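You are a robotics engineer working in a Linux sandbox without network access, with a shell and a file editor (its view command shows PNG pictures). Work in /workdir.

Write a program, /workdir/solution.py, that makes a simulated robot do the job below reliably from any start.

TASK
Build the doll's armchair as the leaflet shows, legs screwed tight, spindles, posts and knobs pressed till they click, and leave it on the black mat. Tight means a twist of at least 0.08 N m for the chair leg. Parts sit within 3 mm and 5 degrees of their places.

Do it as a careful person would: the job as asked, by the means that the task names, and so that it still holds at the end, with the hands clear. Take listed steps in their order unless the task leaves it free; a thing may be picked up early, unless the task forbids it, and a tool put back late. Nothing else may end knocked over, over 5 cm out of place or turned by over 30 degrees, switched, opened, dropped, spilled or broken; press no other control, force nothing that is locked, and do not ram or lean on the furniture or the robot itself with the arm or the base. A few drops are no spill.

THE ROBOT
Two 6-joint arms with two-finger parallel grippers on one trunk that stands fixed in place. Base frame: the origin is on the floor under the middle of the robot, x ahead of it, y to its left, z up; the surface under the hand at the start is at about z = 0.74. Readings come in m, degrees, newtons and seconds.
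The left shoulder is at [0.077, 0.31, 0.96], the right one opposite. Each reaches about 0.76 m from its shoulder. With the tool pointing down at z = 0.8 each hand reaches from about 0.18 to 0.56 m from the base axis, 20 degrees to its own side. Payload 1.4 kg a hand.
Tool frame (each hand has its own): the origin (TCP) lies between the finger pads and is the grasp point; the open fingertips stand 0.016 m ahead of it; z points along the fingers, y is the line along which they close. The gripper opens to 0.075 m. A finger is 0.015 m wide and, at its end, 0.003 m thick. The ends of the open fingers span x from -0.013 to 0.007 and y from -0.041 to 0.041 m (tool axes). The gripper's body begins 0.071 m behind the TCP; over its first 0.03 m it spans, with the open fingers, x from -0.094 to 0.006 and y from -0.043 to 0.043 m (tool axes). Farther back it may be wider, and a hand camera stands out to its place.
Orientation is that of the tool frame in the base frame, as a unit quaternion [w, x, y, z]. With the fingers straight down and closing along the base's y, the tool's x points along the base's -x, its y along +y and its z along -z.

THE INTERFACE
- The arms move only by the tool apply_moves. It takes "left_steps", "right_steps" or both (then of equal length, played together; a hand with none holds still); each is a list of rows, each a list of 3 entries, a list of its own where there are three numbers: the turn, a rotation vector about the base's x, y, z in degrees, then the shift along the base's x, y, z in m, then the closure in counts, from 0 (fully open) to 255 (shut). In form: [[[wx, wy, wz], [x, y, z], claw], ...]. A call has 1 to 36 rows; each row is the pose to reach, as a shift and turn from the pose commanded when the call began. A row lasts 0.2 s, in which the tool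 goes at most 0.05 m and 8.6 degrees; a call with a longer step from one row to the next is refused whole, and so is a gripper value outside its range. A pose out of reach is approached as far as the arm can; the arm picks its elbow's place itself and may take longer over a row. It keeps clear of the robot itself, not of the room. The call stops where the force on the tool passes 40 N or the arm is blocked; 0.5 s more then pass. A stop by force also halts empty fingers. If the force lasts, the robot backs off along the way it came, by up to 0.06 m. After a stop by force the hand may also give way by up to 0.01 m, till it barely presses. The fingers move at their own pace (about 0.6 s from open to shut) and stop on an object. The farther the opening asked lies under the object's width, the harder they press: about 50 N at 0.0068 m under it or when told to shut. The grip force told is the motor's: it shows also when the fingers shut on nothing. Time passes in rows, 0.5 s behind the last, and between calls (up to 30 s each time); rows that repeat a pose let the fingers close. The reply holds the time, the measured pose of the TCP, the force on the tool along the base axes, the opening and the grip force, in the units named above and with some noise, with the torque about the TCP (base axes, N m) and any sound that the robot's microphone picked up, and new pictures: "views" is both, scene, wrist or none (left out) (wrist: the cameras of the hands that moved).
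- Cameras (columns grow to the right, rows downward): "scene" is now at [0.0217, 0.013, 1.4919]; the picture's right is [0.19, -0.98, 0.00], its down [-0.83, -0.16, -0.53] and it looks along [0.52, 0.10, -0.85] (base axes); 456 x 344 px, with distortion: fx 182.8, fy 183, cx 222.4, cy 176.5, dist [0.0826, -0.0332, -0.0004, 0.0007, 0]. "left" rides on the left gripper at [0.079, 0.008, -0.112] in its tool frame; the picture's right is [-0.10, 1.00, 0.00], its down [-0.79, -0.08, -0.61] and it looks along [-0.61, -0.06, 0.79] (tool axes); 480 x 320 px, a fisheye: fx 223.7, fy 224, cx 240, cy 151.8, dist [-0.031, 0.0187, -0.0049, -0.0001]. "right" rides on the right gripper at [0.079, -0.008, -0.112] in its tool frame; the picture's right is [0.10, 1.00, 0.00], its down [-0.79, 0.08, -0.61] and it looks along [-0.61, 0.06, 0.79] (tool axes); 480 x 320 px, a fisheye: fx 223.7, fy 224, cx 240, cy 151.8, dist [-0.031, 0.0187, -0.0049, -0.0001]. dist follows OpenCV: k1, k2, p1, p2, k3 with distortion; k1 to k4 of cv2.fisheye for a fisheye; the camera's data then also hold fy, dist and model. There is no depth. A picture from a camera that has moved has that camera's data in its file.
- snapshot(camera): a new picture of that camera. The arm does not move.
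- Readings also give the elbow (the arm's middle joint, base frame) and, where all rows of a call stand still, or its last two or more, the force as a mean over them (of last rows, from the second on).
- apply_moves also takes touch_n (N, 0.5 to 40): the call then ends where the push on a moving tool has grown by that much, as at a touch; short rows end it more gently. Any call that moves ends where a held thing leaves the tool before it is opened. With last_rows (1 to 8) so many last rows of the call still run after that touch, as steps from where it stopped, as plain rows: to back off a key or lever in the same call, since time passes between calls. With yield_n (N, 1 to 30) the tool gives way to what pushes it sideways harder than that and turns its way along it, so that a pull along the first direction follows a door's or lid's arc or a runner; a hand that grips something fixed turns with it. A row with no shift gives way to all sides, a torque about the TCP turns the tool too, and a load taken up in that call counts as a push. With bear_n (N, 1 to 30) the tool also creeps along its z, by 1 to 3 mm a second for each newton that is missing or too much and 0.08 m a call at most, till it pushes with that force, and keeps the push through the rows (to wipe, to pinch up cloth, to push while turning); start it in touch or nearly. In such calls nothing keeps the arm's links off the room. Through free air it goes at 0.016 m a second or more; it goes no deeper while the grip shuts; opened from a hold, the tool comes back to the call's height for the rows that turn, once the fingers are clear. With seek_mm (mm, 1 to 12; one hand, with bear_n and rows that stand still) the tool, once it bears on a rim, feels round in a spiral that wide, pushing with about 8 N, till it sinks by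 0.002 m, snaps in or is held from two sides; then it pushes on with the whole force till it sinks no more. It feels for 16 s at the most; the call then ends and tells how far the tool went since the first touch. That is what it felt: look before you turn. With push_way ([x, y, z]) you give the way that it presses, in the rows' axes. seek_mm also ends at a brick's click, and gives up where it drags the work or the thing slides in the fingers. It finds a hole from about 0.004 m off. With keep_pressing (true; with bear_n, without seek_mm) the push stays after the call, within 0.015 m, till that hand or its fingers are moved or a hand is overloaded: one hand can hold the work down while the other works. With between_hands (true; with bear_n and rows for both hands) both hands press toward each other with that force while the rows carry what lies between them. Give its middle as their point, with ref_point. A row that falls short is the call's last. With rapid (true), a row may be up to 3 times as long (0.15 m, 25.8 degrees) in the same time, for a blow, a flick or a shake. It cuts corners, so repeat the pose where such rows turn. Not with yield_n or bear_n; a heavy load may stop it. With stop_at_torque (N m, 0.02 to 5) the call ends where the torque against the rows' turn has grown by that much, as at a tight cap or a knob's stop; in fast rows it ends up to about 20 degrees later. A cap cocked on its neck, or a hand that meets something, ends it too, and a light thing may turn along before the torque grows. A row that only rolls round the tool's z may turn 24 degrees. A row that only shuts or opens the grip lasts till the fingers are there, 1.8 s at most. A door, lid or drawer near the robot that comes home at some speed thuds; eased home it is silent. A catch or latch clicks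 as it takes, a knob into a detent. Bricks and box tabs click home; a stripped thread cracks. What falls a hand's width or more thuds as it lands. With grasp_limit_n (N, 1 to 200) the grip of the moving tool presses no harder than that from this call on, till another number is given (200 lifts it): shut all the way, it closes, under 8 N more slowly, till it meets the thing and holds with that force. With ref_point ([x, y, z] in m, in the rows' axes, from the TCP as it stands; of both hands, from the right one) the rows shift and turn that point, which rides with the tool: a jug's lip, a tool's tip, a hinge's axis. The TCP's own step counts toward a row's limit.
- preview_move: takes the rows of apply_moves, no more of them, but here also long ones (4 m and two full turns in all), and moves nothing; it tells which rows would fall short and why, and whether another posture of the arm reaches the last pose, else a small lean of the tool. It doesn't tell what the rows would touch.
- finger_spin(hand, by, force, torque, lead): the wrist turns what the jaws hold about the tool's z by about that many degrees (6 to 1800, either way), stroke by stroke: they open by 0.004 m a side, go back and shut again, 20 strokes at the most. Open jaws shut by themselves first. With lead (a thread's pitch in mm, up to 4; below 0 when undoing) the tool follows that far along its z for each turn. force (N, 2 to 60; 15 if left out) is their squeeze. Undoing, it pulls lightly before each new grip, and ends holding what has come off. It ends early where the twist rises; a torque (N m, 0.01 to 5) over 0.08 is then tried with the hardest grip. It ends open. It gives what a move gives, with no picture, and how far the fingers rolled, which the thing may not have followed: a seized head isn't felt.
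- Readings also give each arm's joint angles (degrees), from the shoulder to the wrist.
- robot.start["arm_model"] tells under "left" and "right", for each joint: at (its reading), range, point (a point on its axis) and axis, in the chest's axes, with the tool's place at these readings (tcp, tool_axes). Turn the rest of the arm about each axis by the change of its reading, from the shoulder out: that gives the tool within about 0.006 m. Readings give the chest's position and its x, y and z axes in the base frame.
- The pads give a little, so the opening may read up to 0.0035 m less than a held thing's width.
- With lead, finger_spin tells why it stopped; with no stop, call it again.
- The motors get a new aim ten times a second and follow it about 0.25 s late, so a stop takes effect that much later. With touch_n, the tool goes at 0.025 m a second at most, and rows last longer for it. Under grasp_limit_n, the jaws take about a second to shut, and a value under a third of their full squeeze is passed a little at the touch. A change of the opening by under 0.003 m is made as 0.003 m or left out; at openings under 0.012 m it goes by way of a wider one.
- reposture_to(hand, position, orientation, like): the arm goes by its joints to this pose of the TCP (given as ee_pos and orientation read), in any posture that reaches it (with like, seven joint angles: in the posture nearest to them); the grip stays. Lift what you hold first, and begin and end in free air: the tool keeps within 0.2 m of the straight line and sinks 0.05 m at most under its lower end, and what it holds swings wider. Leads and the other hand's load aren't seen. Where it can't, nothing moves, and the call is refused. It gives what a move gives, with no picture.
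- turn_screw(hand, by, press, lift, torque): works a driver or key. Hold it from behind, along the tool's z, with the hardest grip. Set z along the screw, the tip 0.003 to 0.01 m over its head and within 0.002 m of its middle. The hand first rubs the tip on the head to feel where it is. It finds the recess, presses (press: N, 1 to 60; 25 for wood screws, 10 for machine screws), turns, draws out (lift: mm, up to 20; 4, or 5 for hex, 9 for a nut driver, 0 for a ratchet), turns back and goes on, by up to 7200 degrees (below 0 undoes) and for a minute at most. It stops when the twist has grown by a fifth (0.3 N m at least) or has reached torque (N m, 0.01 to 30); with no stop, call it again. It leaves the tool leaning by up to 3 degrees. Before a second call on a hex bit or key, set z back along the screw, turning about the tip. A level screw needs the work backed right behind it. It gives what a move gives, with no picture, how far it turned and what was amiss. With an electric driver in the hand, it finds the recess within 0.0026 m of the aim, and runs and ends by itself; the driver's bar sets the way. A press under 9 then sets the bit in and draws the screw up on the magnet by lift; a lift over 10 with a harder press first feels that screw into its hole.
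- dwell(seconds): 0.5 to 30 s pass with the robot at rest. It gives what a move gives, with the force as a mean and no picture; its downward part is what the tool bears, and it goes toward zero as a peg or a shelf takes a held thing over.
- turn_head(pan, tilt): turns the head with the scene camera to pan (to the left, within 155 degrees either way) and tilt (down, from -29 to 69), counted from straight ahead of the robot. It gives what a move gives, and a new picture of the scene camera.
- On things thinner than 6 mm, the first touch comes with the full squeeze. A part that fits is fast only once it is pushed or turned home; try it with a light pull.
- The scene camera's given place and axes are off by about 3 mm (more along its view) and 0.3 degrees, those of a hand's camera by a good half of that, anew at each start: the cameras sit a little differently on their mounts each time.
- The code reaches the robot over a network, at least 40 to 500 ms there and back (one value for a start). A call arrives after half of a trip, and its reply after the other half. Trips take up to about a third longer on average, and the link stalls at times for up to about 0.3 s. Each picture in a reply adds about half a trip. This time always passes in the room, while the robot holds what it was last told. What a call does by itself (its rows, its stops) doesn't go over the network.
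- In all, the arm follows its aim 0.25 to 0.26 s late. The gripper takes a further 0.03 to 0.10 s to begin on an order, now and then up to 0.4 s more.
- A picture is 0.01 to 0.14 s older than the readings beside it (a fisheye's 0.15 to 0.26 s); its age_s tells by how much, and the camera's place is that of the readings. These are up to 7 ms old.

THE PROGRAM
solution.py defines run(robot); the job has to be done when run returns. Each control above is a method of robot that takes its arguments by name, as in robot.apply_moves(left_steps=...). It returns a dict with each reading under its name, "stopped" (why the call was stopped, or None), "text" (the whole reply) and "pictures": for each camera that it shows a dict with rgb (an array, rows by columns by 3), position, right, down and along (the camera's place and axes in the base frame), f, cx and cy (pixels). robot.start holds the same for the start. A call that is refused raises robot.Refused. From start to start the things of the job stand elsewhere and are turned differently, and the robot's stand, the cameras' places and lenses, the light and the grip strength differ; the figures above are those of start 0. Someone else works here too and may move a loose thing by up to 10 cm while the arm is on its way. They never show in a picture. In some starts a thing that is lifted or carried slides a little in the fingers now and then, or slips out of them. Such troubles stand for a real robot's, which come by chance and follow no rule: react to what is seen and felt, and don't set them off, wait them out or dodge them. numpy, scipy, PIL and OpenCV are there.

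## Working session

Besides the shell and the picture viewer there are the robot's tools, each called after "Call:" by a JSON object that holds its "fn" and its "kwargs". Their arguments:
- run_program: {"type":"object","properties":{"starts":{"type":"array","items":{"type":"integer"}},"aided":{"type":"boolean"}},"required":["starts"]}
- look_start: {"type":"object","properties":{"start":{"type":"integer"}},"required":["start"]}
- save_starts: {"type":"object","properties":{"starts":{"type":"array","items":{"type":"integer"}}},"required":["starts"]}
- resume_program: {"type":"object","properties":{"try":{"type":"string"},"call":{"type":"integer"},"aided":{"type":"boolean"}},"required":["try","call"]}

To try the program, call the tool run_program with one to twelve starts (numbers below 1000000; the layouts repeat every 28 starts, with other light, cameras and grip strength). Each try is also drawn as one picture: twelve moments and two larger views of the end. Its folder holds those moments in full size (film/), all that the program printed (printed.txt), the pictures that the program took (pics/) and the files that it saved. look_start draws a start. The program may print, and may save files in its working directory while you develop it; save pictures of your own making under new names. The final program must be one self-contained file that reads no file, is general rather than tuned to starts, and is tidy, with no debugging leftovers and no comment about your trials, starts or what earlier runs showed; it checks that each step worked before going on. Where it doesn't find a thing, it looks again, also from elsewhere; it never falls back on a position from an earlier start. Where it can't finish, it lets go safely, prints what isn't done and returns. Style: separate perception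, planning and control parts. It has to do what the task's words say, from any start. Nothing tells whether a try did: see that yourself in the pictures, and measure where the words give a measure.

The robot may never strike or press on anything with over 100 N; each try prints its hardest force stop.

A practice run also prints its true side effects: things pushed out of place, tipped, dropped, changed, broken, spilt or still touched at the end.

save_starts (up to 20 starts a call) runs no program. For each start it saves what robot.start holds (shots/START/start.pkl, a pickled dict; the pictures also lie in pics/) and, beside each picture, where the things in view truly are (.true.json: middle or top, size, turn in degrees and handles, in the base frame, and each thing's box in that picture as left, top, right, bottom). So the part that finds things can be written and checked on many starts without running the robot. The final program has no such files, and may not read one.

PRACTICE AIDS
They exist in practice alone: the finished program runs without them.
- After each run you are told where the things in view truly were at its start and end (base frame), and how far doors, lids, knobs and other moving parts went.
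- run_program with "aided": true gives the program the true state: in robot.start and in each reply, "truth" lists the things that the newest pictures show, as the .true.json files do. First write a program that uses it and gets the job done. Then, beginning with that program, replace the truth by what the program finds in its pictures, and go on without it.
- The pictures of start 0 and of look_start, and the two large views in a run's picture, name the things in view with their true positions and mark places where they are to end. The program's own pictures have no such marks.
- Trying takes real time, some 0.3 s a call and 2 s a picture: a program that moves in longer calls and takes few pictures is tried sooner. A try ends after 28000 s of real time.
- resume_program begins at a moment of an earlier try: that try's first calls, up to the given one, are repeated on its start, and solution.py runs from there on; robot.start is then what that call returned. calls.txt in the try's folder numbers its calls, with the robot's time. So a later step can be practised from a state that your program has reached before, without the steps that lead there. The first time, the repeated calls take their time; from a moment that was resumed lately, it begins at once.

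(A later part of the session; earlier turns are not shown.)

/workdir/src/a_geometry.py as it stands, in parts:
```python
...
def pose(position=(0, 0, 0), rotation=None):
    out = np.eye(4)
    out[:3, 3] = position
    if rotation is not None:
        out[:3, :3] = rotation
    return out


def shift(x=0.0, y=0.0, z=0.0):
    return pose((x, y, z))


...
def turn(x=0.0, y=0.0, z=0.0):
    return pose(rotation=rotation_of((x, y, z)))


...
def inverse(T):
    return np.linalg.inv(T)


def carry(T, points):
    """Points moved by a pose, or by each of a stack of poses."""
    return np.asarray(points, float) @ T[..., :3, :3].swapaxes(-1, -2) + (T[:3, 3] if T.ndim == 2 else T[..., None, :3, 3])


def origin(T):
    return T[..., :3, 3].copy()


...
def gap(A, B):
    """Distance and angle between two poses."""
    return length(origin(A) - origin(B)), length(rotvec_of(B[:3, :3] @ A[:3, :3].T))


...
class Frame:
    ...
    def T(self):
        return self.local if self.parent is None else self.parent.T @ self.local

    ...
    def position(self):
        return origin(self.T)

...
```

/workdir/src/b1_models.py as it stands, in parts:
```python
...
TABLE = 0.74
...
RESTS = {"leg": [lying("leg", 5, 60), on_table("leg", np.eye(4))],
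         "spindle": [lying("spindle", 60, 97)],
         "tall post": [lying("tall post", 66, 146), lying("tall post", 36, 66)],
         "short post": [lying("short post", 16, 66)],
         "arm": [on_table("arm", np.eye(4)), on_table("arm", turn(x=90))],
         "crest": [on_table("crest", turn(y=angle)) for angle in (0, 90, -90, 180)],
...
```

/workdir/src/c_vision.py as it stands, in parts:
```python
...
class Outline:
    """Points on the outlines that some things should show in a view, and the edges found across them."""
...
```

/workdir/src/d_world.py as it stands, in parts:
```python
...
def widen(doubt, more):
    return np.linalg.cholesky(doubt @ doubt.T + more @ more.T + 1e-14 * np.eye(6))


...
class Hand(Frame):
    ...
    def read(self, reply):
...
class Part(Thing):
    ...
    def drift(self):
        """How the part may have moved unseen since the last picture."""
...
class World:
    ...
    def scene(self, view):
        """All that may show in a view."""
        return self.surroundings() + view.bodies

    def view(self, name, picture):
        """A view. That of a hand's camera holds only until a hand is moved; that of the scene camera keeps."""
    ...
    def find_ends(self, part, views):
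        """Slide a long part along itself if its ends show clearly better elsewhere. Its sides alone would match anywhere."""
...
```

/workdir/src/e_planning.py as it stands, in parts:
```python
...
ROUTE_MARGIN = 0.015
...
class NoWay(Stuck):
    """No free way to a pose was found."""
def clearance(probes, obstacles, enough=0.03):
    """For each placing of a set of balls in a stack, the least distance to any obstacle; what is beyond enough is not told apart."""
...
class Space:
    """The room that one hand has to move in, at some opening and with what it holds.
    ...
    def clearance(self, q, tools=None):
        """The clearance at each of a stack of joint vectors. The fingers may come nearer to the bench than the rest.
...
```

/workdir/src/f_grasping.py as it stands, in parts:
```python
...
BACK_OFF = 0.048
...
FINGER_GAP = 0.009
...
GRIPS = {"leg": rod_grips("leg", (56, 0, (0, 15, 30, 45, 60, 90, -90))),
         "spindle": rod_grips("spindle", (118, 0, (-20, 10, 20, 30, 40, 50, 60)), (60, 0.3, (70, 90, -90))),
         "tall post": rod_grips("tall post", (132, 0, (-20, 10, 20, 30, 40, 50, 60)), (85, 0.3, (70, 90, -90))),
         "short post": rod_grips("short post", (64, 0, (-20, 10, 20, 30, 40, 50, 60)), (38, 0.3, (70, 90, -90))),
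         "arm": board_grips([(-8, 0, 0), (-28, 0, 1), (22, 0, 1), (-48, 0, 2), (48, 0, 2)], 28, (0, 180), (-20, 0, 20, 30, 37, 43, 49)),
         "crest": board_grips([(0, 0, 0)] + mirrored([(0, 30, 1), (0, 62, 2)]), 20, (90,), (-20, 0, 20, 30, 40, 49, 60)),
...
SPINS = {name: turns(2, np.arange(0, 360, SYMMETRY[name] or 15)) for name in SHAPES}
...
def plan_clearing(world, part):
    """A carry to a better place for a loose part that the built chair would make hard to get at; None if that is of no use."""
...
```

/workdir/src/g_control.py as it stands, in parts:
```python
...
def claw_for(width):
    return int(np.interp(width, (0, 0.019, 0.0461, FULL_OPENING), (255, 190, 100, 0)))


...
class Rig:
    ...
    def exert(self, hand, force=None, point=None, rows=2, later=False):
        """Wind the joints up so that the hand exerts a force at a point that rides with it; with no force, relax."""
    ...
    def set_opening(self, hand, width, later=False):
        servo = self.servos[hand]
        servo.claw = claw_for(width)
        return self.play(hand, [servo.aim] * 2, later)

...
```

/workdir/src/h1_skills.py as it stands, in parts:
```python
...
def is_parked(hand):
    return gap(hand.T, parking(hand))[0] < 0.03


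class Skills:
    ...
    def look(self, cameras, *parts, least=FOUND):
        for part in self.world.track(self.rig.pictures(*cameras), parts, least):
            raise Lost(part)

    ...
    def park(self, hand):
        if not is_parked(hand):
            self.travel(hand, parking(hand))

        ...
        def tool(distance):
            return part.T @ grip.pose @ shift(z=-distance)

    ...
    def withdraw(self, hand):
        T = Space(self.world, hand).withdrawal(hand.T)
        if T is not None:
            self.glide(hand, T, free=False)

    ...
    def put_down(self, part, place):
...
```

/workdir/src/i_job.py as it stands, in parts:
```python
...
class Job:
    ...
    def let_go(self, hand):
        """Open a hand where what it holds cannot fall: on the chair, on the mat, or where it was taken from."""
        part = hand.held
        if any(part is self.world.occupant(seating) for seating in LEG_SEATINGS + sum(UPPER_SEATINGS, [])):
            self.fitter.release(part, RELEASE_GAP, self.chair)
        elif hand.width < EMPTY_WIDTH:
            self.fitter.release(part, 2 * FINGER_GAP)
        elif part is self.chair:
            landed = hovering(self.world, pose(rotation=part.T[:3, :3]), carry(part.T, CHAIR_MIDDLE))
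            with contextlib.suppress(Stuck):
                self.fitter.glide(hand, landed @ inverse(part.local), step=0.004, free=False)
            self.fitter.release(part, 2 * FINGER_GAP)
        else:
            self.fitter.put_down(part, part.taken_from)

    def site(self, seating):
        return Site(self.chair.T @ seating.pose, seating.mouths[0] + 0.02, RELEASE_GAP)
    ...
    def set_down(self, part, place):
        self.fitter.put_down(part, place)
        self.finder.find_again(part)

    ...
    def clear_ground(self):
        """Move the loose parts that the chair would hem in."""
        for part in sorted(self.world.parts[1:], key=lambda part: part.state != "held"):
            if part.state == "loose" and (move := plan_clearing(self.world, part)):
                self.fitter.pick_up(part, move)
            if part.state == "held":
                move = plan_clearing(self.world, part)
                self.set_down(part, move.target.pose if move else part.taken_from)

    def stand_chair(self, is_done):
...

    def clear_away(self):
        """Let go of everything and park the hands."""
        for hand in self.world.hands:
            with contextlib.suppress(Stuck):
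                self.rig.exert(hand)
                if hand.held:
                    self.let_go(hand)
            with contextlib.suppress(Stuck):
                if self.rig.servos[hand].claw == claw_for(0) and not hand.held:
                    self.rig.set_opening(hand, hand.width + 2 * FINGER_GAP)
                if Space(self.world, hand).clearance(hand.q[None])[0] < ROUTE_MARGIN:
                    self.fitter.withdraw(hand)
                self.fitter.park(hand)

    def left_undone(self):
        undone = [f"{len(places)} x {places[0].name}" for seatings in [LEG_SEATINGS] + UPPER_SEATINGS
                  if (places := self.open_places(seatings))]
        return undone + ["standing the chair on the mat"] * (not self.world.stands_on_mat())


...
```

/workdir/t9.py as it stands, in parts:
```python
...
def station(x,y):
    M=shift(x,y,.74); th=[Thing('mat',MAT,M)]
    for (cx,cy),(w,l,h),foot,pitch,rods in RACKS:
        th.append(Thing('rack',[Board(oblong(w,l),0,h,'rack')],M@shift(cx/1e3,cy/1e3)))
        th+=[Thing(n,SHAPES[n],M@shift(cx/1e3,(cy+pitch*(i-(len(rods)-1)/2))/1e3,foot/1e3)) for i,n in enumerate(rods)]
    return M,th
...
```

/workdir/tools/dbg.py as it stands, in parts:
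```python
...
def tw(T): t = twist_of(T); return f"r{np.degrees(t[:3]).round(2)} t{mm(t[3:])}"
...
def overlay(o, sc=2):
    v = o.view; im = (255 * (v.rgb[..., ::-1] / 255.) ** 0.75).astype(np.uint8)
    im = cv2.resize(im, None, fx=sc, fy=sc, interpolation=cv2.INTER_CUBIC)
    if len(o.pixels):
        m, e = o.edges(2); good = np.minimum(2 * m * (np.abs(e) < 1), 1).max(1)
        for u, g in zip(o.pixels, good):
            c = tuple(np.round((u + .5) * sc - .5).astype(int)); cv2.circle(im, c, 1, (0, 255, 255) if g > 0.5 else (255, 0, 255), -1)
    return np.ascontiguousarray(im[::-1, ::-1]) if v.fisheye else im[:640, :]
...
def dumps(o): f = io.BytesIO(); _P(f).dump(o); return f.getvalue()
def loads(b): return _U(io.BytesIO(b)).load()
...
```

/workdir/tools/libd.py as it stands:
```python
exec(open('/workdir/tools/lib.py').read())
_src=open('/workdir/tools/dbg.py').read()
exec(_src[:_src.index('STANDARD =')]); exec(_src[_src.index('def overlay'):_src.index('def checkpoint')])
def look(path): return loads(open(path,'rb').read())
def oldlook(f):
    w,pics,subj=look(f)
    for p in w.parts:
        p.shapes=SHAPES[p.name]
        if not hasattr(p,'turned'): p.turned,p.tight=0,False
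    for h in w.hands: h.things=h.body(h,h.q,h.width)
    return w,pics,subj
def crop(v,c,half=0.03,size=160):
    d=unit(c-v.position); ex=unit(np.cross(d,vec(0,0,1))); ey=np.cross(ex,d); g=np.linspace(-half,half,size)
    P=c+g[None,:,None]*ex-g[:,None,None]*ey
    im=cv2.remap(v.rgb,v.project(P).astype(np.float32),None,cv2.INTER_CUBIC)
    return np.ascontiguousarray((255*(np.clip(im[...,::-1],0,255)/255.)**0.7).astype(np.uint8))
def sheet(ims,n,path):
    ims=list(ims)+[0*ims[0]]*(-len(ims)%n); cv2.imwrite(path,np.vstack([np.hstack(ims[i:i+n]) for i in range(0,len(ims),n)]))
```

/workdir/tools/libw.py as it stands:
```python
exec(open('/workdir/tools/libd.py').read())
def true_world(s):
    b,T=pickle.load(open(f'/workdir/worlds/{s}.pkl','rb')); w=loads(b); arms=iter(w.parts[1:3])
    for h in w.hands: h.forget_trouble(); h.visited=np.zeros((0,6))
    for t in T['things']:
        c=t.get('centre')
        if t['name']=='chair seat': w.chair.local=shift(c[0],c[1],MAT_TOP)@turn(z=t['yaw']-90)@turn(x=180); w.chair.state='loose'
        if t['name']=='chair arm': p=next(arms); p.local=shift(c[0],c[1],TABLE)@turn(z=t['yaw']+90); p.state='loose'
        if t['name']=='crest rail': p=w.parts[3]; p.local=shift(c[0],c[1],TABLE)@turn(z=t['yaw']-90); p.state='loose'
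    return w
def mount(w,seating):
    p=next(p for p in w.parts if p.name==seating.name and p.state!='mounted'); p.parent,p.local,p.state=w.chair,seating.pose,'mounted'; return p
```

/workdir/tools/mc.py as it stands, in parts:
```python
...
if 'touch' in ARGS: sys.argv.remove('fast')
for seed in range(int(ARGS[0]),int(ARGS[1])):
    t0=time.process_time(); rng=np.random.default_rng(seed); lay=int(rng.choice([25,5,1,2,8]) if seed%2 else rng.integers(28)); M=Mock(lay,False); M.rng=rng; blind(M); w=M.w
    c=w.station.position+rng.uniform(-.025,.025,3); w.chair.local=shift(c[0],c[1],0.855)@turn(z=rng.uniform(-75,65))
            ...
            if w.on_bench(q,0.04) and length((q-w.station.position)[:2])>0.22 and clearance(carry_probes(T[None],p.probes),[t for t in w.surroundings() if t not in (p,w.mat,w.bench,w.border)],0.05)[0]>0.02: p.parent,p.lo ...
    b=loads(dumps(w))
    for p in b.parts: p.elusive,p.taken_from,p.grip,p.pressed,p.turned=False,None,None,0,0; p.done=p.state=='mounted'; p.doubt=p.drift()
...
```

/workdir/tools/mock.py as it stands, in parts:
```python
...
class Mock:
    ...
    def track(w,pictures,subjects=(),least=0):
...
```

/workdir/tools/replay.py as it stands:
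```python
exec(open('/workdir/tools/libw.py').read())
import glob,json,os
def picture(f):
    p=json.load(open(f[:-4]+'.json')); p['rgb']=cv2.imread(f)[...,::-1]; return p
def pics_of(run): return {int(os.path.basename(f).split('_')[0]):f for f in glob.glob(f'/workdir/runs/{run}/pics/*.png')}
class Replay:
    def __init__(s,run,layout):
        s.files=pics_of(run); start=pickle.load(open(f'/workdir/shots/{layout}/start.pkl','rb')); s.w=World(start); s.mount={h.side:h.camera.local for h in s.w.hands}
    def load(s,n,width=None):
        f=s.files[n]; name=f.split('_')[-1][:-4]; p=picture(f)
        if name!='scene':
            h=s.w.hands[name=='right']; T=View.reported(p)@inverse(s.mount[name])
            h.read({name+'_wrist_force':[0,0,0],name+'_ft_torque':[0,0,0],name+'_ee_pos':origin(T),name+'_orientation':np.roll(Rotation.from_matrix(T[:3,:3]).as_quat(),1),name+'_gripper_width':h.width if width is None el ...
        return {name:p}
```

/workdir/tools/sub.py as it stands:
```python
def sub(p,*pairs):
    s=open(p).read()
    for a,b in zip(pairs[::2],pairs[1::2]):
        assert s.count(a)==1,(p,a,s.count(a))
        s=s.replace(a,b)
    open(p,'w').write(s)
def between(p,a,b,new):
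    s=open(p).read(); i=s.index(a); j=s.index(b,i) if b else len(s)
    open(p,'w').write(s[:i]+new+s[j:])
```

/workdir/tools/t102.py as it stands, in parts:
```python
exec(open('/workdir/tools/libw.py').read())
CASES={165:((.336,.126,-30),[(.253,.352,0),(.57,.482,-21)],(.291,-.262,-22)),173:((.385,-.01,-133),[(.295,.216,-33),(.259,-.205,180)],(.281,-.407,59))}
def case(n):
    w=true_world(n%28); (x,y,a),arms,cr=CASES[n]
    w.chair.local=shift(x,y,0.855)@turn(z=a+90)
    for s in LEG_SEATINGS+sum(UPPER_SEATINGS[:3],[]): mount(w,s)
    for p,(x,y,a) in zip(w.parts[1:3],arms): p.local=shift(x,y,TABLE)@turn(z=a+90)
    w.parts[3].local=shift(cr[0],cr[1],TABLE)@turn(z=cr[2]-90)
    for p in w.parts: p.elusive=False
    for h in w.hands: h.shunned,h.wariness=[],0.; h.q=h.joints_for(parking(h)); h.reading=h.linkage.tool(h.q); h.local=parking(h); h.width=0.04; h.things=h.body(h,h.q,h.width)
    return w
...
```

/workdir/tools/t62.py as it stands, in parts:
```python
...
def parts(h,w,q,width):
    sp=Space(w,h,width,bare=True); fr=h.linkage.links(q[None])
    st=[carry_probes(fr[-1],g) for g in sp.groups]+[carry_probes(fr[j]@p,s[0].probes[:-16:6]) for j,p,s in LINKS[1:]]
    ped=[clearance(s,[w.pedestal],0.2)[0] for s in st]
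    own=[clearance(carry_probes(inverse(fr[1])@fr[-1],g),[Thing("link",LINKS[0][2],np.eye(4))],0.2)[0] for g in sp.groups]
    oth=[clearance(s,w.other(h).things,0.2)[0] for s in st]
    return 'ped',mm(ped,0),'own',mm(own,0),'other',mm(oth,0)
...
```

View /workdir/view/a.png

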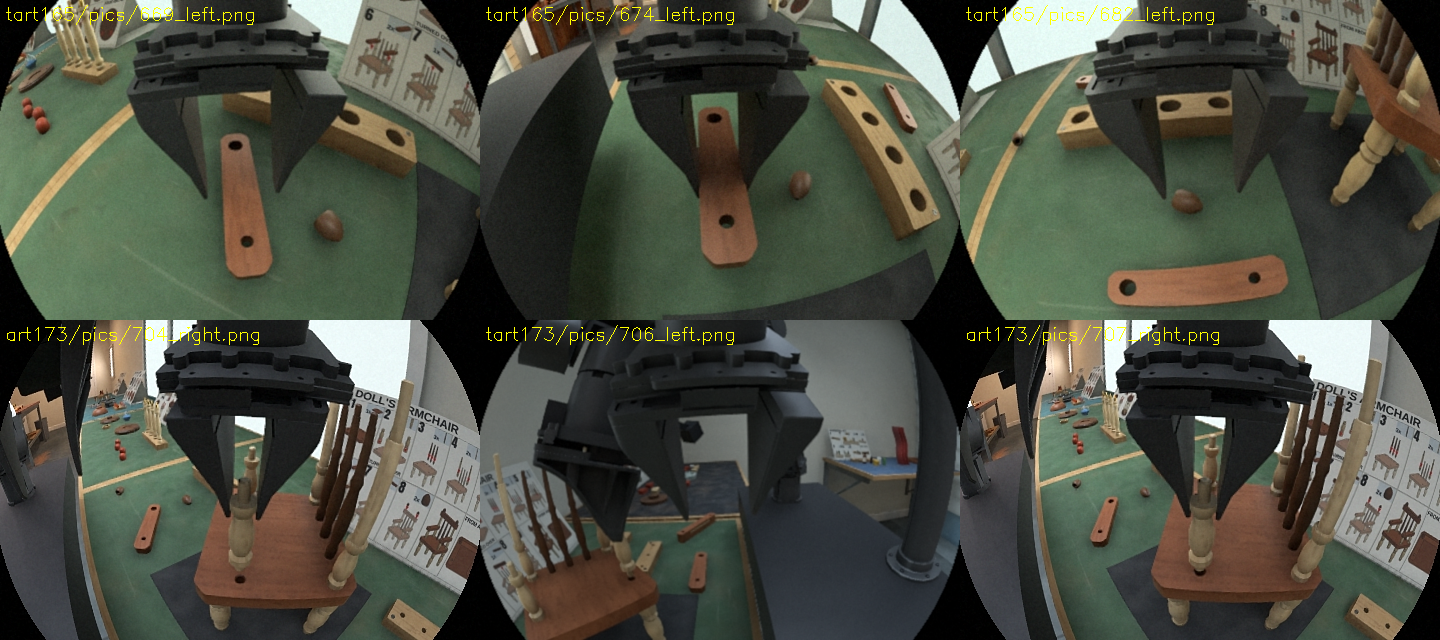

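```bash
cd /workdir; export OMP_NUM_THREADS=1; pkill -f t99.py; python3 - <<'E'
s=open('tools/mc.py').read()
s=s.replace("for seed in range","""CASES={165:((.336,.126,-30),[(.253,.352,0),(.57,.482,-21)],(.291,-.262,-22)),173:((.385,-.01,-133),[(.295,.216,-33),(.259,-.205,180)],(.281,-.407,59))}
if 'cross' in ARGS:
    _route=Space.route
    def route(self,goal):
        p=origin(self.hand.linkage.tool(goal))
        if p[2]<0.88 and (p[1]-M.w.station.position[1])*self.hand.linkage.sign<-0.05: raise NoWay(f'forced {self.hand.side} {p.round(2)}')
        return _route(self,goal)
    Space.route=route
for seed in range""",1)
s=s.replace("M=Mock(lay,False)","lay=[25,5][seed%2] if 'case' in ARGS else lay; M=Mock(lay,False)")
s=s.replace("    b=loads(dumps(w))","""    if 'case' in ARGS:
        (x,y,a),arms,cr=CASES[[165,173][seed%2]]; j=rng.normal(0,1,3)*(seed>1); w.chair.local=shift(x+.004*j[0],y+.004*j[1],0.855)@turn(z=a+90+2*j[2])
        for p,(x,y,a) in zip(w.parts[1:3],arms): p.local=shift(x,y,TABLE)@turn(z=a+90)
        w.parts[3].local=shift(cr[0],cr[1],TABLE)@turn(z=cr[2]-90)
        for p,c in zip(w.parts[4:6],[[(.33,.33),(.46,.6)],[(.273,.383),(.38,.2)]][seed%2]): p.local=shift(*c,TABLE)@turn(z=rng.uniform(0,360))@RESTS['knob'][0]
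    b=loads(dumps(w))""")
open('tools/mc.py','w').write(s)
E
(timeout 300 python3 tools/mc.py 0 6 case cross > /tmp/mc1.txt 2>&1 & timeout 300 python3 tools/mc.py 2 12 case > /tmp/mc2.txt 2>&1; wait); cat /tmp/mc1.txt; echo;  cat /tmp/mc2.txt | cut -c1-400
```

```text
0 lay 25 yaw 60 mounted 11 takes 1 cpu 8 ['forced left [ 0.25 -0.04  0.79]', 'forced left [ 0.25 -0.11  0.79]', 'forced left [ 0.25 -0.04  0.79]', 'forced left [ 0.25 -0.11  0.79]', 'forced left [ 0.25 -0.04  0.79]', 'forced left [ 0.25 -0.11  0.79]', 'forced left [ 0.25 -0.04  0.79]', 'forced left [ 0.25 -0.11  0.79]', 'forced left [ 0.25 -0.04  0.79]', 'forced left [ 0.25 -0.11  0.79]', 'GIVING UP forced left [ 0.25 -0.11  0.79]']
1 lay 5 yaw -43 mounted 12 takes 5 cpu 47 ['forced left [ 0.26 -0.16  0.79]', 'forced left [ 0.26 -0.16  0.79]', 'forced left [ 0.26 -0.18  0.8 ]', 'forced left [ 0.27 -0.22  0.8 ]', 'forced left [ 0.27 -0.21  0.8 ]', 'forced left [ 0.27 -0.22  0.8 ]', 'forced right [0.29 0.24 0.79]', 'forced right [0.29 0.17 0.79]', 'forced right [0.29 0.17 0.79]', 'forced left [ 0.27 -0.18  0.79]', 'forced left [ 0.27 -0.24  0.79]', 'forced left [ 0.27 -0.24  0.79]', 'forced right [0.28 0.12 0.79]', 'forced left [ 0.26 -0.15  0.79]', 'GIVING UP forced left [ 0.26 -0.15  0.79]']
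2 lay 25 yaw 57 mounted 11 takes 1 cpu 10 ['forced right [0.25 0.31 0.79]', 'forced left [ 0.25 -0.04  0.79]', 'forced left [ 0.25 -0.11  0.79]', 'forced left [ 0.25 -0.04  0.79]', 'forced left [ 0.25 -0.11  0.79]', 'forced left [0.26 0.03 0.8 ]', 'forced left [ 0.25 -0.11  0.79]', 'forced left [0.26 0.03 0.8 ]', 'forced left [ 0.25 -0.11  0.79]', 'forced left [0.26 0.03 0.8 ]', 'GIVING UP forced left [0.26 0.03 0.8 ]']
3 lay 5 yaw -41 mounted 16 takes 9 cpu 53 ['forced left [ 0.26 -0.19  0.79]', 'forced left [ 0.25 -0.21  0.8 ]', 'forced left [ 0.25 -0.21  0.8 ]', 'forced left [ 0.25 -0.21  0.8 ]', 'forced right [0.26 0.15 0.79]', 'forced right [0.26 0.22 0.79]', 'forced left [ 0.27 -0.14  0.79]', 'forced left [ 0.27 -0.14  0.8 ]']
4 lay 25 yaw 60 mounted 11 takes 1 cpu 7 ['forced right [0.25 0.31 0.79]', 'forced left [ 0.25 -0.04  0.79]', 'forced left [ 0.25 -0.11  0.79]', 'forced left [ 0.25 -0.04  0.79]', 'forced left [ 0.25 -0.11  0.79]', 'forced left [ 0.25 -0.04  0.79]', 'forced left [ 0.25 -0.11  0.79]', 'forced left [ 0.25 -0.04  0.79]', 'forced left [ 0.25 -0.11  0.79]', 'forced left [ 0.25 -0.04  0.79]', 'GIVING UP forced left [ 0.25 -0.04  0.79]']
5 lay 5 yaw -43 mounted 16 takes 8 cpu 55 ['forced left [ 0.26 -0.19  0.79]', 'forced left [ 0.25 -0.21  0.8 ]', 'forced left [ 0.25 -0.21  0.8 ]', 'forced left [ 0.25 -0.2   0.79]']

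2 lay 25 yaw 57 mounted 16 takes 9 cpu 44 ['no free way for the right hand']
3 lay 5 yaw -41 mounted 16 takes 6 cpu 28 []
4 lay 25 yaw 60 mounted 16 takes 8 cpu 28 ['no free way for the right hand']
5 lay 5 yaw -43 mounted 16 takes 6 cpu 42 []
6 lay 25 yaw 61 mounted 16 takes 9 cpu 40 []
7 lay 5 yaw -43 mounted 16 takes 6 cpu 32 []
8 lay 25 yaw 57 mounted 16 takes 9 cpu 43 []
9 lay 5 yaw -41 mounted 16 takes 5 cpu 13 []
```

```bash
cd /workdir; export OMP_NUM_THREADS=1; cat > /tmp/e.py <<'E'
exec(open('/workdir/tools/sub.py').read())
sub('/workdir/src/i_job.py','''        """Open a hand where what it holds cannot fall: on the chair, on the mat, or where it was taken from."""''',
'''        """Open a hand where what it holds cannot fall: on the chair, on the mat, or on the bench."""''',
'''            self.fitter.put_down(part, part.taken_from)

''','''            self.fitter.put_down(part, self.place_aside(part))

    def place_aside(self, part):
        """A good place on the bench for a held part, or else the one that it was taken from."""
        move = plan_clearing(self.world, part)
        return move.target.pose if move else part.taken_from

''','''                move = plan_clearing(self.world, part)
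                self.set_down(part, move.target.pose if move else part.taken_from)
''','''                self.set_down(part, self.place_aside(part))
''')
between('/workdir/src/i_job.py','    def clear_away(self):','    def left_undone','''    def clear_away(self):
        """Let go of everything and park the hands. Each has several turns, since the other may be in its way at first."""
        for hand in self.world.hands * 3:
            if is_parked(hand) and not hand.held:
                continue
            with contextlib.suppress(Stuck, ValueError):
                self.rig.exert(hand)
                if hand.held:
                    self.let_go(hand)
            with contextlib.suppress(Stuck, ValueError):
                if self.rig.servos[hand].claw == claw_for(0) and not hand.held:
                    self.rig.set_opening(hand, hand.width + 2 * FINGER_GAP)
                if Space(self.world, hand).clearance(hand.q[None])[0] < ROUTE_MARGIN:
                    self.fitter.withdraw(hand)
                self.fitter.park(hand)

''')
E
python3 /tmp/e.py; sed -n '/def clear_away/,/^def run/p' src/i_job.py
(timeout 500 python3 tools/mock.py 8 fast vision slide@18 slip@17 > /tmp/m8.txt 2>&1 &)
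cat > tools/t101.py <<'E'
exec(open('/workdir/tools/replay.py').read())
R=Replay('023_start176',8); R.w,R.mount=loads(open('/tmp/w176.pkl','rb').read()); w=R.w; L,Rt=w.hands; c=w.parts[3]
g=min(GRIPS['crest'],key=lambda g:min(gap(Rt.T,c.T@S@g.pose@shift(z=-0.6*BACK_OFF))[0]*1000+gap(Rt.T,c.T@S@g.pose)[1] for S in SPINS['crest']))
c.parent,c.local,c.state,Rt.held,c.grip=Rt,inverse(g.pose),'held',c,g; first=c.local
for a in (751,755,766,777,785,798,810,822,833,847,850,862,873,884,896,911):
    pics={**R.load(a,0.04),**R.load(a+1,0.0195)}; c.doubt=widen(c.doubt,3*c.drift()); w.chair.doubt=2*w.chair.drift()
    miss=w.track(pics,[c,w.chair]); true,doubt=c.local,c.doubt; views=[w.view(n,p) for n,p in pics.items()]; out=[]
    for off in (-0.028,-0.014,0.014,0.028):
        c.local=true@shift(y=off); c.doubt=c.drift(); w.find_ends(c,views); out.append(round(1000*gap(c.local,true)[0]))
    c.local,c.doubt=true,doubt
    print(a,[p.name for p in miss],tw(inverse(first)@c.local),'in chair',(carry(inverse(w.chair.T),c.position)*1000).round(1),'chair',w.chair.position.round(3),out,flush=True)
w,pics,subj=look('runs/022_start135/look/0789.pkl'); FE=World.find_ends; World.find_ends=lambda *a:None; w.track(pics,subj); v=w.view(*list(pics.items())[0]); a=overlay(Outline(v,subj,w.scene(v))); FE(w,subj[0],[v]); cv2.imwrite('view/a.png',np.hstack([a,overlay(Outline(v,subj,w.scene(v)))])[200:])
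E
python3 tools/t101.py
```

```text
    def clear_away(self):
        """Let go of everything and park the hands. Each has several turns, since the other may be in its way at first."""
        for hand in self.world.hands * 3:
            if is_parked(hand) and not hand.held:
                continue
            with contextlib.suppress(Stuck, ValueError):
                self.rig.exert(hand)
                if hand.held:
                    self.let_go(hand)
            with contextlib.suppress(Stuck, ValueError):
                if self.rig.servos[hand].claw == claw_for(0) and not hand.held:
                    self.rig.set_opening(hand, hand.width + 2 * FINGER_GAP)
                if Space(self.world, hand).clearance(hand.q[None])[0] < ROUTE_MARGIN:
                    self.fitter.withdraw(hand)
                self.fitter.park(hand)

    def left_undone(self):
        undone = [f"{len(places)} x {places[0].name}" for seatings in [LEG_SEATINGS] + UPPER_SEATINGS
                  if (places := self.open_places(seatings))]
        return undone + ["standing the chair on the mat"] * (not self.world.stands_on_mat())


def run(robot):
751 [] r[ 0.23  0.16 -0.58] t[-0.5  1.8  1.2] in chair [ 49.7  -1.8 189.4] chair [0.344 0.062 0.86 ] [0, 0, 0, 0]
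755 [] r[ 0.22  0.24 -0.47] t[-0.5  1.8  1.2] in chair [ 53.5  38.  173.2] chair [0.343 0.061 0.859] [0, 0, 0, 0]
766 [] r[ 0.22  0.27 -0.31] t[-0.3  1.8  1.2] in chair [ 49.7  37.3 174.2] chair [0.344 0.062 0.859] [0, 0, 0, 0]
777 [] r[ 0.23  0.26 -0.26] t[-0.2  1.8  1.2] in chair [ 50.4  37.9 173.5] chair [0.344 0.063 0.859] [0, 0, 0, 0]
785 [] r[ 0.22  0.23 -0.22] t[-0.1  1.8  1.2] in chair [ 52.1  37.1 167.2] chair [0.345 0.066 0.86 ] [0, 0, 0, 0]
798 [] r[ 0.2   0.34 -0.16] t[-0.1  1.9  1.2] in chair [ 54.8  34.5 167.7] chair [0.344 0.073 0.86 ] [0, 0, 0, 0]
810 [] r[ 0.19  0.46 -0.08] t[-0.2  1.9  1.2] in chair [ 54.6  35.2 167.1] chair [0.345 0.08  0.859] [0, 0, 0, 0]
822 [] r[ 0.2   0.33 -0.13] t[-0.1  1.9  1.3] in chair [ 55.8  35.  167.6] chair [0.341 0.092 0.86 ] [0, 0, 0, 0]
833 [] r[ 0.07  0.36 -0.28] t[0.1 1.9 1.1] in chair [ 55.2  33.3 166.9] chair [0.341 0.101 0.86 ] [0, 0, 0, 0]
847 [] r[-1.54  0.37 -1.17] t[ 1.3  1.5 -1.1] in chair [ 54.6  34.3 165.2] chair [0.343 0.106 0.86 ] [0, 0, 0, 1]
850 [] r[-1.74  0.52 -1.3 ] t[ 1.5  1.4 -1.4] in chair [ 58.2  36.6 164.2] chair [0.344 0.108 0.86 ] [0, 0, 0, 0]
862 [] r[-1.63  0.36 -1.33] t[ 1.6  1.4 -1.2] in chair [ 56.2  33.5 165.6] chair [0.345 0.109 0.86 ] [0, 0, 0, 2]
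873 [] r[ 0.1   0.4  -0.24] t[0.1 2.  1.2] in chair [ 54.   33.6 165.9] chair [0.347 0.11  0.86 ] [0, 0, 0, 0]
884 [] r[ 0.11  0.34 -0.22] t[0.1 1.9 1.3] in chair [ 53.9  33.8 166.1] chair [0.348 0.113 0.86 ] [0, 0, 0, 0]
896 [] r[ 0.11  0.31 -0.21] t[0.1 1.9 1.3] in chair [ 53.7  33.6 166.4] chair [0.35  0.116 0.86 ] [0, 0, 0, 0]
911 [] r[ 0.09  0.32 -0.09] t[-0.   1.9  1.3] in chair [ 55.1  34.3 166.3] chair [0.351 0.119 0.86 ] [0, 0, 0, 0]
```

View /workdir/view/a.png

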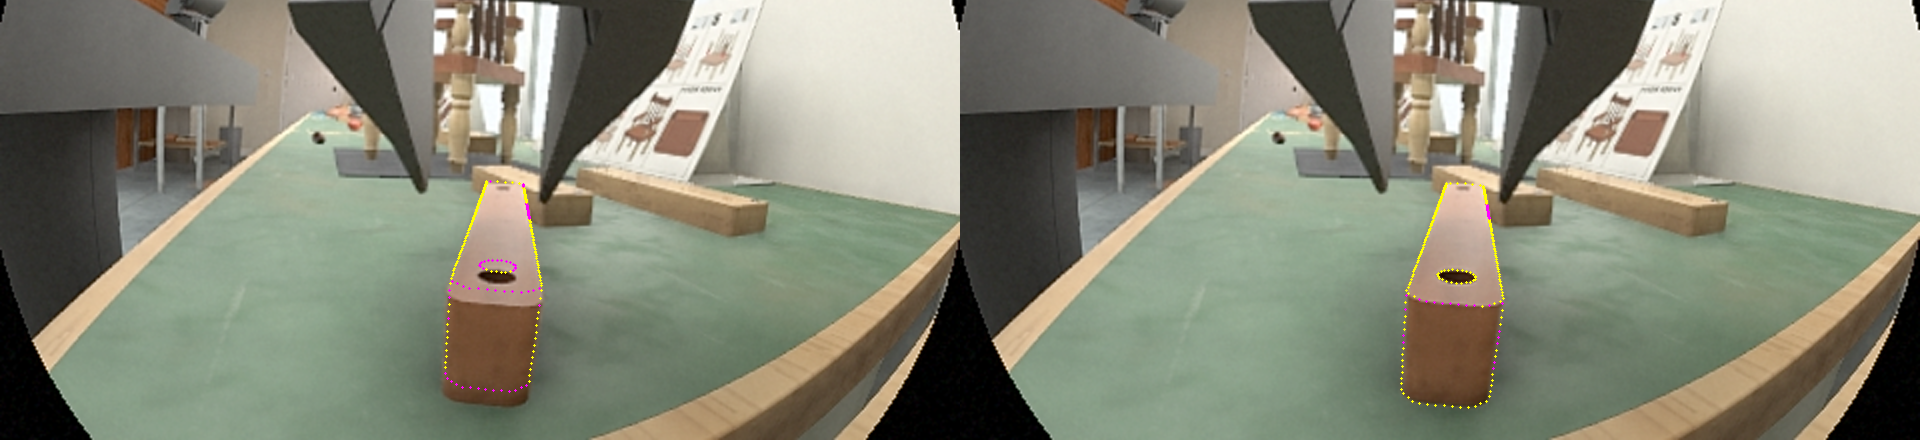

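```bash
cd /workdir; cat /tmp/m8.txt | tail -30; pgrep -af mock.py
```

```text
18657 timeout 500 python3 tools/mock.py 8 fast vision slide@18 slip@17
```

```bash
cd /workdir; wc -l src/*; ls bak; cat tools/build.sh
```

```text
   380 src/a_geometry.py
   132 src/b1_models.py
    76 src/b2_kinematics.py
   308 src/c_vision.py
   442 src/d_world.py
   167 src/e_planning.py
   514 src/f_grasping.py
   221 src/g_control.py
   153 src/h1_skills.py
   179 src/h2_finding.py
   236 src/h3_fitting.py
   197 src/i_job.py
  3005 total
src_1200
src_1500
src_1520
src_before15
src_pre_ends
src_run14
src_run17
src_run18
src_run20
src_run21
src_run22
src_run23
#!/bin/bash
# build.sh [experiment.py [checkpoint.pkl]]
cd /workdir
if [ -z "$1" ]; then cat src/*.py > solution.py; else
{ cat src/*.py tools/dbg.py; if [ -n "$2" ]; then echo "STATE='$(base64 -w0 $2)'"; else echo "STATE=None"; fi; cat $1; } > solution.py; fi
python3 -m py_compile solution.py && echo built
```

```bash
cd /workdir; cat src/i_job.py src/h1_skills.py
```

```text
# ======================================================================================
# The job.
# ======================================================================================

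ATTEMPTS = 10


class Job:
    def __init__(self, rig):
        self.rig, self.world, self.chair = rig, rig.world, rig.world.chair
        self.finder, self.fitter = Finder(rig), Fitter(rig)

    def persist(self, step, *arguments):
        """Do a step. After any trouble, sort things out and go on with it."""
        trouble = None
        for hand in self.world.hands:
            hand.forget_trouble()
        for part in self.world.parts:
            part.elusive = False
        for _ in range(ATTEMPTS):
            try:
                if trouble:
                    self.recover(trouble)
                return step(*arguments)
            except (Stuck, ValueError) as error:
                print("Trouble:", error)
                trouble = error
        raise Stuck(str(trouble))

    def recover(self, trouble):
        """Get the empty hands clear, and find again what has gone astray."""
        lost = [trouble.part] if getattr(trouble, "part", None) else []
        for hand in self.world.hands:
            hand.shunned.append(hand.q)
            self.rig.exert(hand)
            if hand.held is self.chair or hand.held and hand.width < EMPTY_WIDTH:
                lost.append(hand.held)
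                self.let_go(hand)
            elif not hand.held and self.rig.servos[hand].claw == claw_for(0):
                self.rig.set_opening(hand, max(hand.width + 2 * FINGER_GAP, 0.03))
        places = {part: part.middle for part in lost}
        if self.chair in lost:
            self.finder.spot_chair()
        for hand in self.world.hands:
            if not hand.held and Space(self.world, hand).clearance(hand.q[None])[0] < ROUTE_MARGIN:
                self.fitter.withdraw(hand)
        for part, place in places.items():
            self.finder.find_again(part)
            part.elusive = length(part.middle - place) < 0.004

    def let_go(self, hand):
        """Open a hand where what it holds cannot fall: on the chair, on the mat, or on the bench."""
        part = hand.held
        if any(part is self.world.occupant(seating) for seating in LEG_SEATINGS + sum(UPPER_SEATINGS, [])):
            self.fitter.release(part, RELEASE_GAP, self.chair)
        elif hand.width < EMPTY_WIDTH:
            self.fitter.release(part, 2 * FINGER_GAP)
        elif part is self.chair:
            landed = hovering(self.world, pose(rotation=part.T[:3, :3]), carry(part.T, CHAIR_MIDDLE))
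            with contextlib.suppress(Stuck):
                self.fitter.glide(hand, landed @ inverse(part.local), step=0.004, free=False)
            self.fitter.release(part, 2 * FINGER_GAP)
        else:
            self.fitter.put_down(part, self.place_aside(part))

    def place_aside(self, part):
        """A good place on the bench for a held part, or else the one that it was taken from."""
        move = plan_clearing(self.world, part)
        return move.target.pose if move else part.taken_from

    def site(self, seating):
        return Site(self.chair.T @ seating.pose, seating.mouths[0] + 0.02, RELEASE_GAP)

    def choose(self, name):
        """The part of a kind to take next."""
        spares = [part for part in self.world.parts if part.name == name and part.state != "mounted"]
        return min(spares, key=lambda part: (("held", "loose", "racked", "unseen").index(part.state),
                                             abs(part.position[1] - self.chair.position[1])))

    def set_down(self, part, place):
        self.fitter.put_down(part, place)
        self.finder.find_again(part)

    def bring(self, part, seating):
        """Get a part into a hand that can fit it, by way of the bench if that needs a new grip."""
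        if part.state == "unseen":
            self.finder.find(part)
        for _ in range(8):
            move = plan_carry(self.world, part, self.site(seating))
            if part.state != "held":
                self.fitter.pick_up(part, move)
            elif move.last:
                return move
            else:
                self.set_down(part, move.target.pose)
        raise Stuck(f"no good grip on the {part.name}")

    def mount(self, seating):
        """Fit a part to a place on the chair. If one is on its way there already, go on with that."""
        part = self.world.occupant(seating)
        if part is None:
            part = self.choose(seating.name)
            self.fitter.present(part, self.bring(part, seating), seating)
        elif part.state == "mounted" and part.name != "leg" and not part.done:
            self.fitter.take_as_planned(part, plan_carry(self.world, part, self.site(seating)))
        if part.state == "held":
            self.fitter.insert(part, seating)
        if part.name == "leg" and not part.done:
            self.fitter.screw(part, seating)

    def open_places(self, seatings):
        return [seating for seating in seatings if not getattr(self.world.occupant(seating), "done", False)]

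    def mount_all(self, seatings):
        """Fill some places of one kind, working towards the side that the parts come from."""
        while places := self.open_places(seatings):
            foot = self.world.hand_for(places[0].name).linkage.foot
            self.persist(self.mount, max(places, key=lambda seating: length(origin(self.chair.T @ seating.pose) - foot)))

    def clear_ground(self):
        """Move the loose parts that the chair would hem in."""
        for part in sorted(self.world.parts[1:], key=lambda part: part.state != "held"):
            if part.state == "loose" and (move := plan_clearing(self.world, part)):
                self.fitter.pick_up(part, move)
            if part.state == "held":
                self.set_down(part, self.place_aside(part))

    def stand_chair(self, is_done):
        for _ in range(5):
            if is_done():
                return
            turnover = plan_turnover(self.world)
            if turnover.tipped:
                self.fitter.stand_up(turnover)
            else:
                self.fitter.carry_by_leg(turnover)
        raise Stuck("the chair cannot be stood on the mat")

    def get_ready(self):
        self.finder.survey()
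        self.persist(self.finder.find_chair)
        self.try_to(self.finder.find_loose_parts)

    def try_to(self, step, *arguments):
        """Do a step that only makes the later ones easier."""
        try:
            self.persist(step, *arguments)
        except Stuck:
            self.clear_away()

    def assemble(self):
        self.try_to(self.clear_ground)
        self.mount_all(LEG_SEATINGS)
        self.try_to(self.finder.find_loose_parts, True)
        self.try_to(self.clear_ground)
        self.persist(self.stand_chair, lambda: self.chair.T[2, 2] > 0.9)
        self.try_to(self.stand_chair, self.world.stands_on_mat)
        for seatings in UPPER_SEATINGS:
            self.mount_all(seatings)
        self.clear_away()
        self.persist(self.fitter.look, ["scene"], self.chair)

    def clear_away(self):
        """Let go of everything and park the hands. Each has several turns, since the other may be in its way at first."""
        for hand in self.world.hands * 3:
            if is_parked(hand) and not hand.held:
                continue
            with contextlib.suppress(Stuck, ValueError):
                self.rig.exert(hand)
                if hand.held:
                    self.let_go(hand)
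            with contextlib.suppress(Stuck, ValueError):
                if self.rig.servos[hand].claw == claw_for(0) and not hand.held:
                    self.rig.set_opening(hand, hand.width + 2 * FINGER_GAP)
                if Space(self.world, hand).clearance(hand.q[None])[0] < ROUTE_MARGIN:
                    self.fitter.withdraw(hand)
                self.fitter.park(hand)

    def left_undone(self):
        undone = [f"{len(places)} x {places[0].name}" for seatings in [LEG_SEATINGS] + UPPER_SEATINGS
                  if (places := self.open_places(seatings))]
        return undone + ["standing the chair on the mat"] * (not self.world.stands_on_mat())


def run(robot):
    job = Job(Rig(robot, World(robot.start)))
    try:
        job.get_ready()
        job.assemble()
    except Stuck as trouble:
        print("Giving up:", trouble)
    finally:
        job.clear_away()
    undone = job.left_undone()
    print("Not done: " + ", ".join(undone) if undone else "The chair is built and stands on the mat.")


# ======================================================================================
# Control: looking, travelling, taking hold and setting down.
# ======================================================================================

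EMPTY_WIDTH = 0.003
LIGHT_SQUEEZE = 9
SURE = 0.5
HELD_UP = 0.018


class Lost(Stuck):
    """A part is not where it should be."""

    def __init__(self, part):
        super().__init__(f"the {part.name} is not where it should be", part)


def parking(hand):
    return tool_pose((0.22, 0.47 * hand.linkage.sign, 1.03), 30 * hand.linkage.sign, 30)


def is_parked(hand):
    return gap(hand.T, parking(hand))[0] < 0.03


class Skills:
    def __init__(self, rig):
        self.rig, self.world, self.chair = rig, rig.world, rig.world.chair

    def look(self, cameras, *parts, least=FOUND):
        for part in self.world.track(self.rig.pictures(*cameras), parts, least):
            raise Lost(part)

    def eyes(self, hand, point):
        """A hand's camera, and the other's if that sees the point."""
        return [eye.side for eye in self.world.hands if eye is hand or eye.sees(point)]

    @staticmethod
    def check(hand, stopped, goal=None):
        """After a move: make sure that the load is still there, that nothing stopped the hand, and that it got to its goal."""
        if hand.held and hand.width < EMPTY_WIDTH:
            raise Lost(hand.held)
        if stopped:
            raise (NoWay if "other arm" in stopped else Stuck)(f"the {hand.side} hand was stopped: {stopped}")
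        if goal is not None and gap(hand.T, goal)[0] > HELD_UP:
            raise Stuck(f"the {hand.side} hand is held up")

    def glide(self, hand, *poses, step=0.008, free=True):
        self.check(hand, self.rig.glide(hand, *poses, step=step, free=free), poses[-1] if free else None)

    def travel(self, hand, T):
        """Take a hand to a pose by a free way. If there is none, even with the other hand parked, that posture is barred."""
        other = self.world.other(hand)
        if not other.held and not is_parked(other):
            with contextlib.suppress(NoWay):
                return self.check(hand, self.rig.travel(hand, T), T)
            self.check(other, self.rig.travel(other, parking(other)))
        try:
            return self.check(hand, self.rig.travel(hand, T), T)
        except NoWay:
            hand.barred.append(hand.joints_for(T))
            raise

    def park(self, hand):
        if not is_parked(hand):
            self.travel(hand, parking(hand))

    def make_way(self, hand, tools):
        """Park the other hand if it is near where this one is to go."""
        other = self.world.other(hand)
        space = Space(self.world, other)
        space.obstacles, space.floor = [thing for T in tools for thing in hand.body_at(T, FULL_OPENING)], []
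        if space.clearance(other.q[None])[0] < 0.02:
            self.park(other)

    def post_watcher(self, hand, point, tools):
        """Bring the other hand's camera to where it sees a point from across this hand's line of sight, if there is such a place."""
        other = self.world.other(hand)
        bodies = [thing for T in tools for thing in hand.body_at(T, hand.width + 2 * RELEASE_GAP)]
        T = viewpoint(self.world, other, point, bodies + hand.things, across=point - hand.camera.position, part=hand.held)
        if T is not None:
            with contextlib.suppress(NoWay):
                self.travel(other, T)

    def take(self, hand, grip, part, gap=FINGER_GAP):
        """Bring the open fingers round a part, correcting the way by what the hand's camera sees, and shut them."""
        def tool(distance):
            return part.T @ grip.pose @ shift(z=-distance)

        self.make_way(hand, stations(tool(0), LIFT))
        if hand.width > grip.width + 2 * gap + 0.004:
            self.rig.set_opening(hand, grip.width + 2 * gap)
        self.travel(hand, tool(BACK_OFF))
        self.rig.set_opening(hand, grip.width + 2 * gap)
        self.look([hand.side], part)
        self.glide(hand, tool(0.6 * BACK_OFF))
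        self.look([hand.side], part, least=SURE if part.state == "loose" else FOUND)
        if gap < FINGER_GAP:
            self.rig.settle(hand, tool(0.6 * BACK_OFF), within=0.001, tries=3)
        self.glide(hand, tool(0.6 * BACK_OFF), tool(0))
        self.rig.settle(hand, tool(0), within=0.0015, slack=0.0015, tries=3)
        self.rig.shut(hand, FULL_SQUEEZE if grip.square else LIGHT_SQUEEZE)
        self.check_grip(hand, grip, part)
        part.taken_from, part.grip = part.T, grip
        part.attach(hand)
        part.local = shift(y=-carry(part.local, origin(grip.pose))[1]) @ part.local
        part.state, hand.held = "held", part
        part.doubt = 2 * part.drift() if grip.square else part.doubt_on_bench(tilt=3, yaw=15, xy=0.004, z=0.001)

    @staticmethod
    def check_grip(hand, grip, part):
        if not (-0.005 if grip.square else -0.55 * grip.width) < hand.width - grip.width < 0.003 + 0.003 * (not grip.square):
            raise Lost(part)

    def take_as_planned(self, part, move):
        part.local = part.local @ inverse(part.T) @ move.source.pose
        self.take(move.hand, move.grip, part, move.source.gap)

    def pick_up(self, part, move):
        self.take_as_planned(part, move)
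        self.glide(move.hand, shift(z=LIFT) @ move.hand.T, free=False)

    def release(self, part, gap, parent=None):
        """Open the fingers. The part stays where it is: on the bench, or on the chair."""
        hand = part.parent
        part.attach(parent)
        part.state, hand.held = "mounted" if parent else "loose", None
        part.doubt = 2 * part.drift()
        self.rig.set_opening(hand, hand.width + 2 * gap + 0.002)

    def withdraw(self, hand):
        T = Space(self.world, hand).withdrawal(hand.T)
        if T is not None:
            self.glide(hand, T, free=False)

    def leave(self, part, place, gap=FINGER_GAP):
        """Let go of a part that has landed, and take it to lie as it does at a place close by."""
        self.release(part, gap)
        part.local = shift(*(part.middle - carry(place, part.shapes[0].centre))[:2]) @ place

    def put_down(self, part, place):
        hand = part.parent
        self.make_way(hand, stations(place @ inverse(part.local), LIFT))
        self.travel(hand, shift(z=LIFT) @ place @ inverse(part.local))
        self.world.track(self.rig.pictures(hand.side), [part] * part.grip.square)
        self.rig.settle(hand, shift(z=LIFT) @ place @ inverse(part.local), within=0.002, tries=3)
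        self.glide(hand, shift(z=0.005) @ place @ inverse(part.local))
        self.glide(hand, shift(z=-0.001) @ place @ inverse(part.local), step=0.004, free=False)
        self.rig.exert(hand, later=True)
        self.leave(part, place)
        self.withdraw(hand)
```

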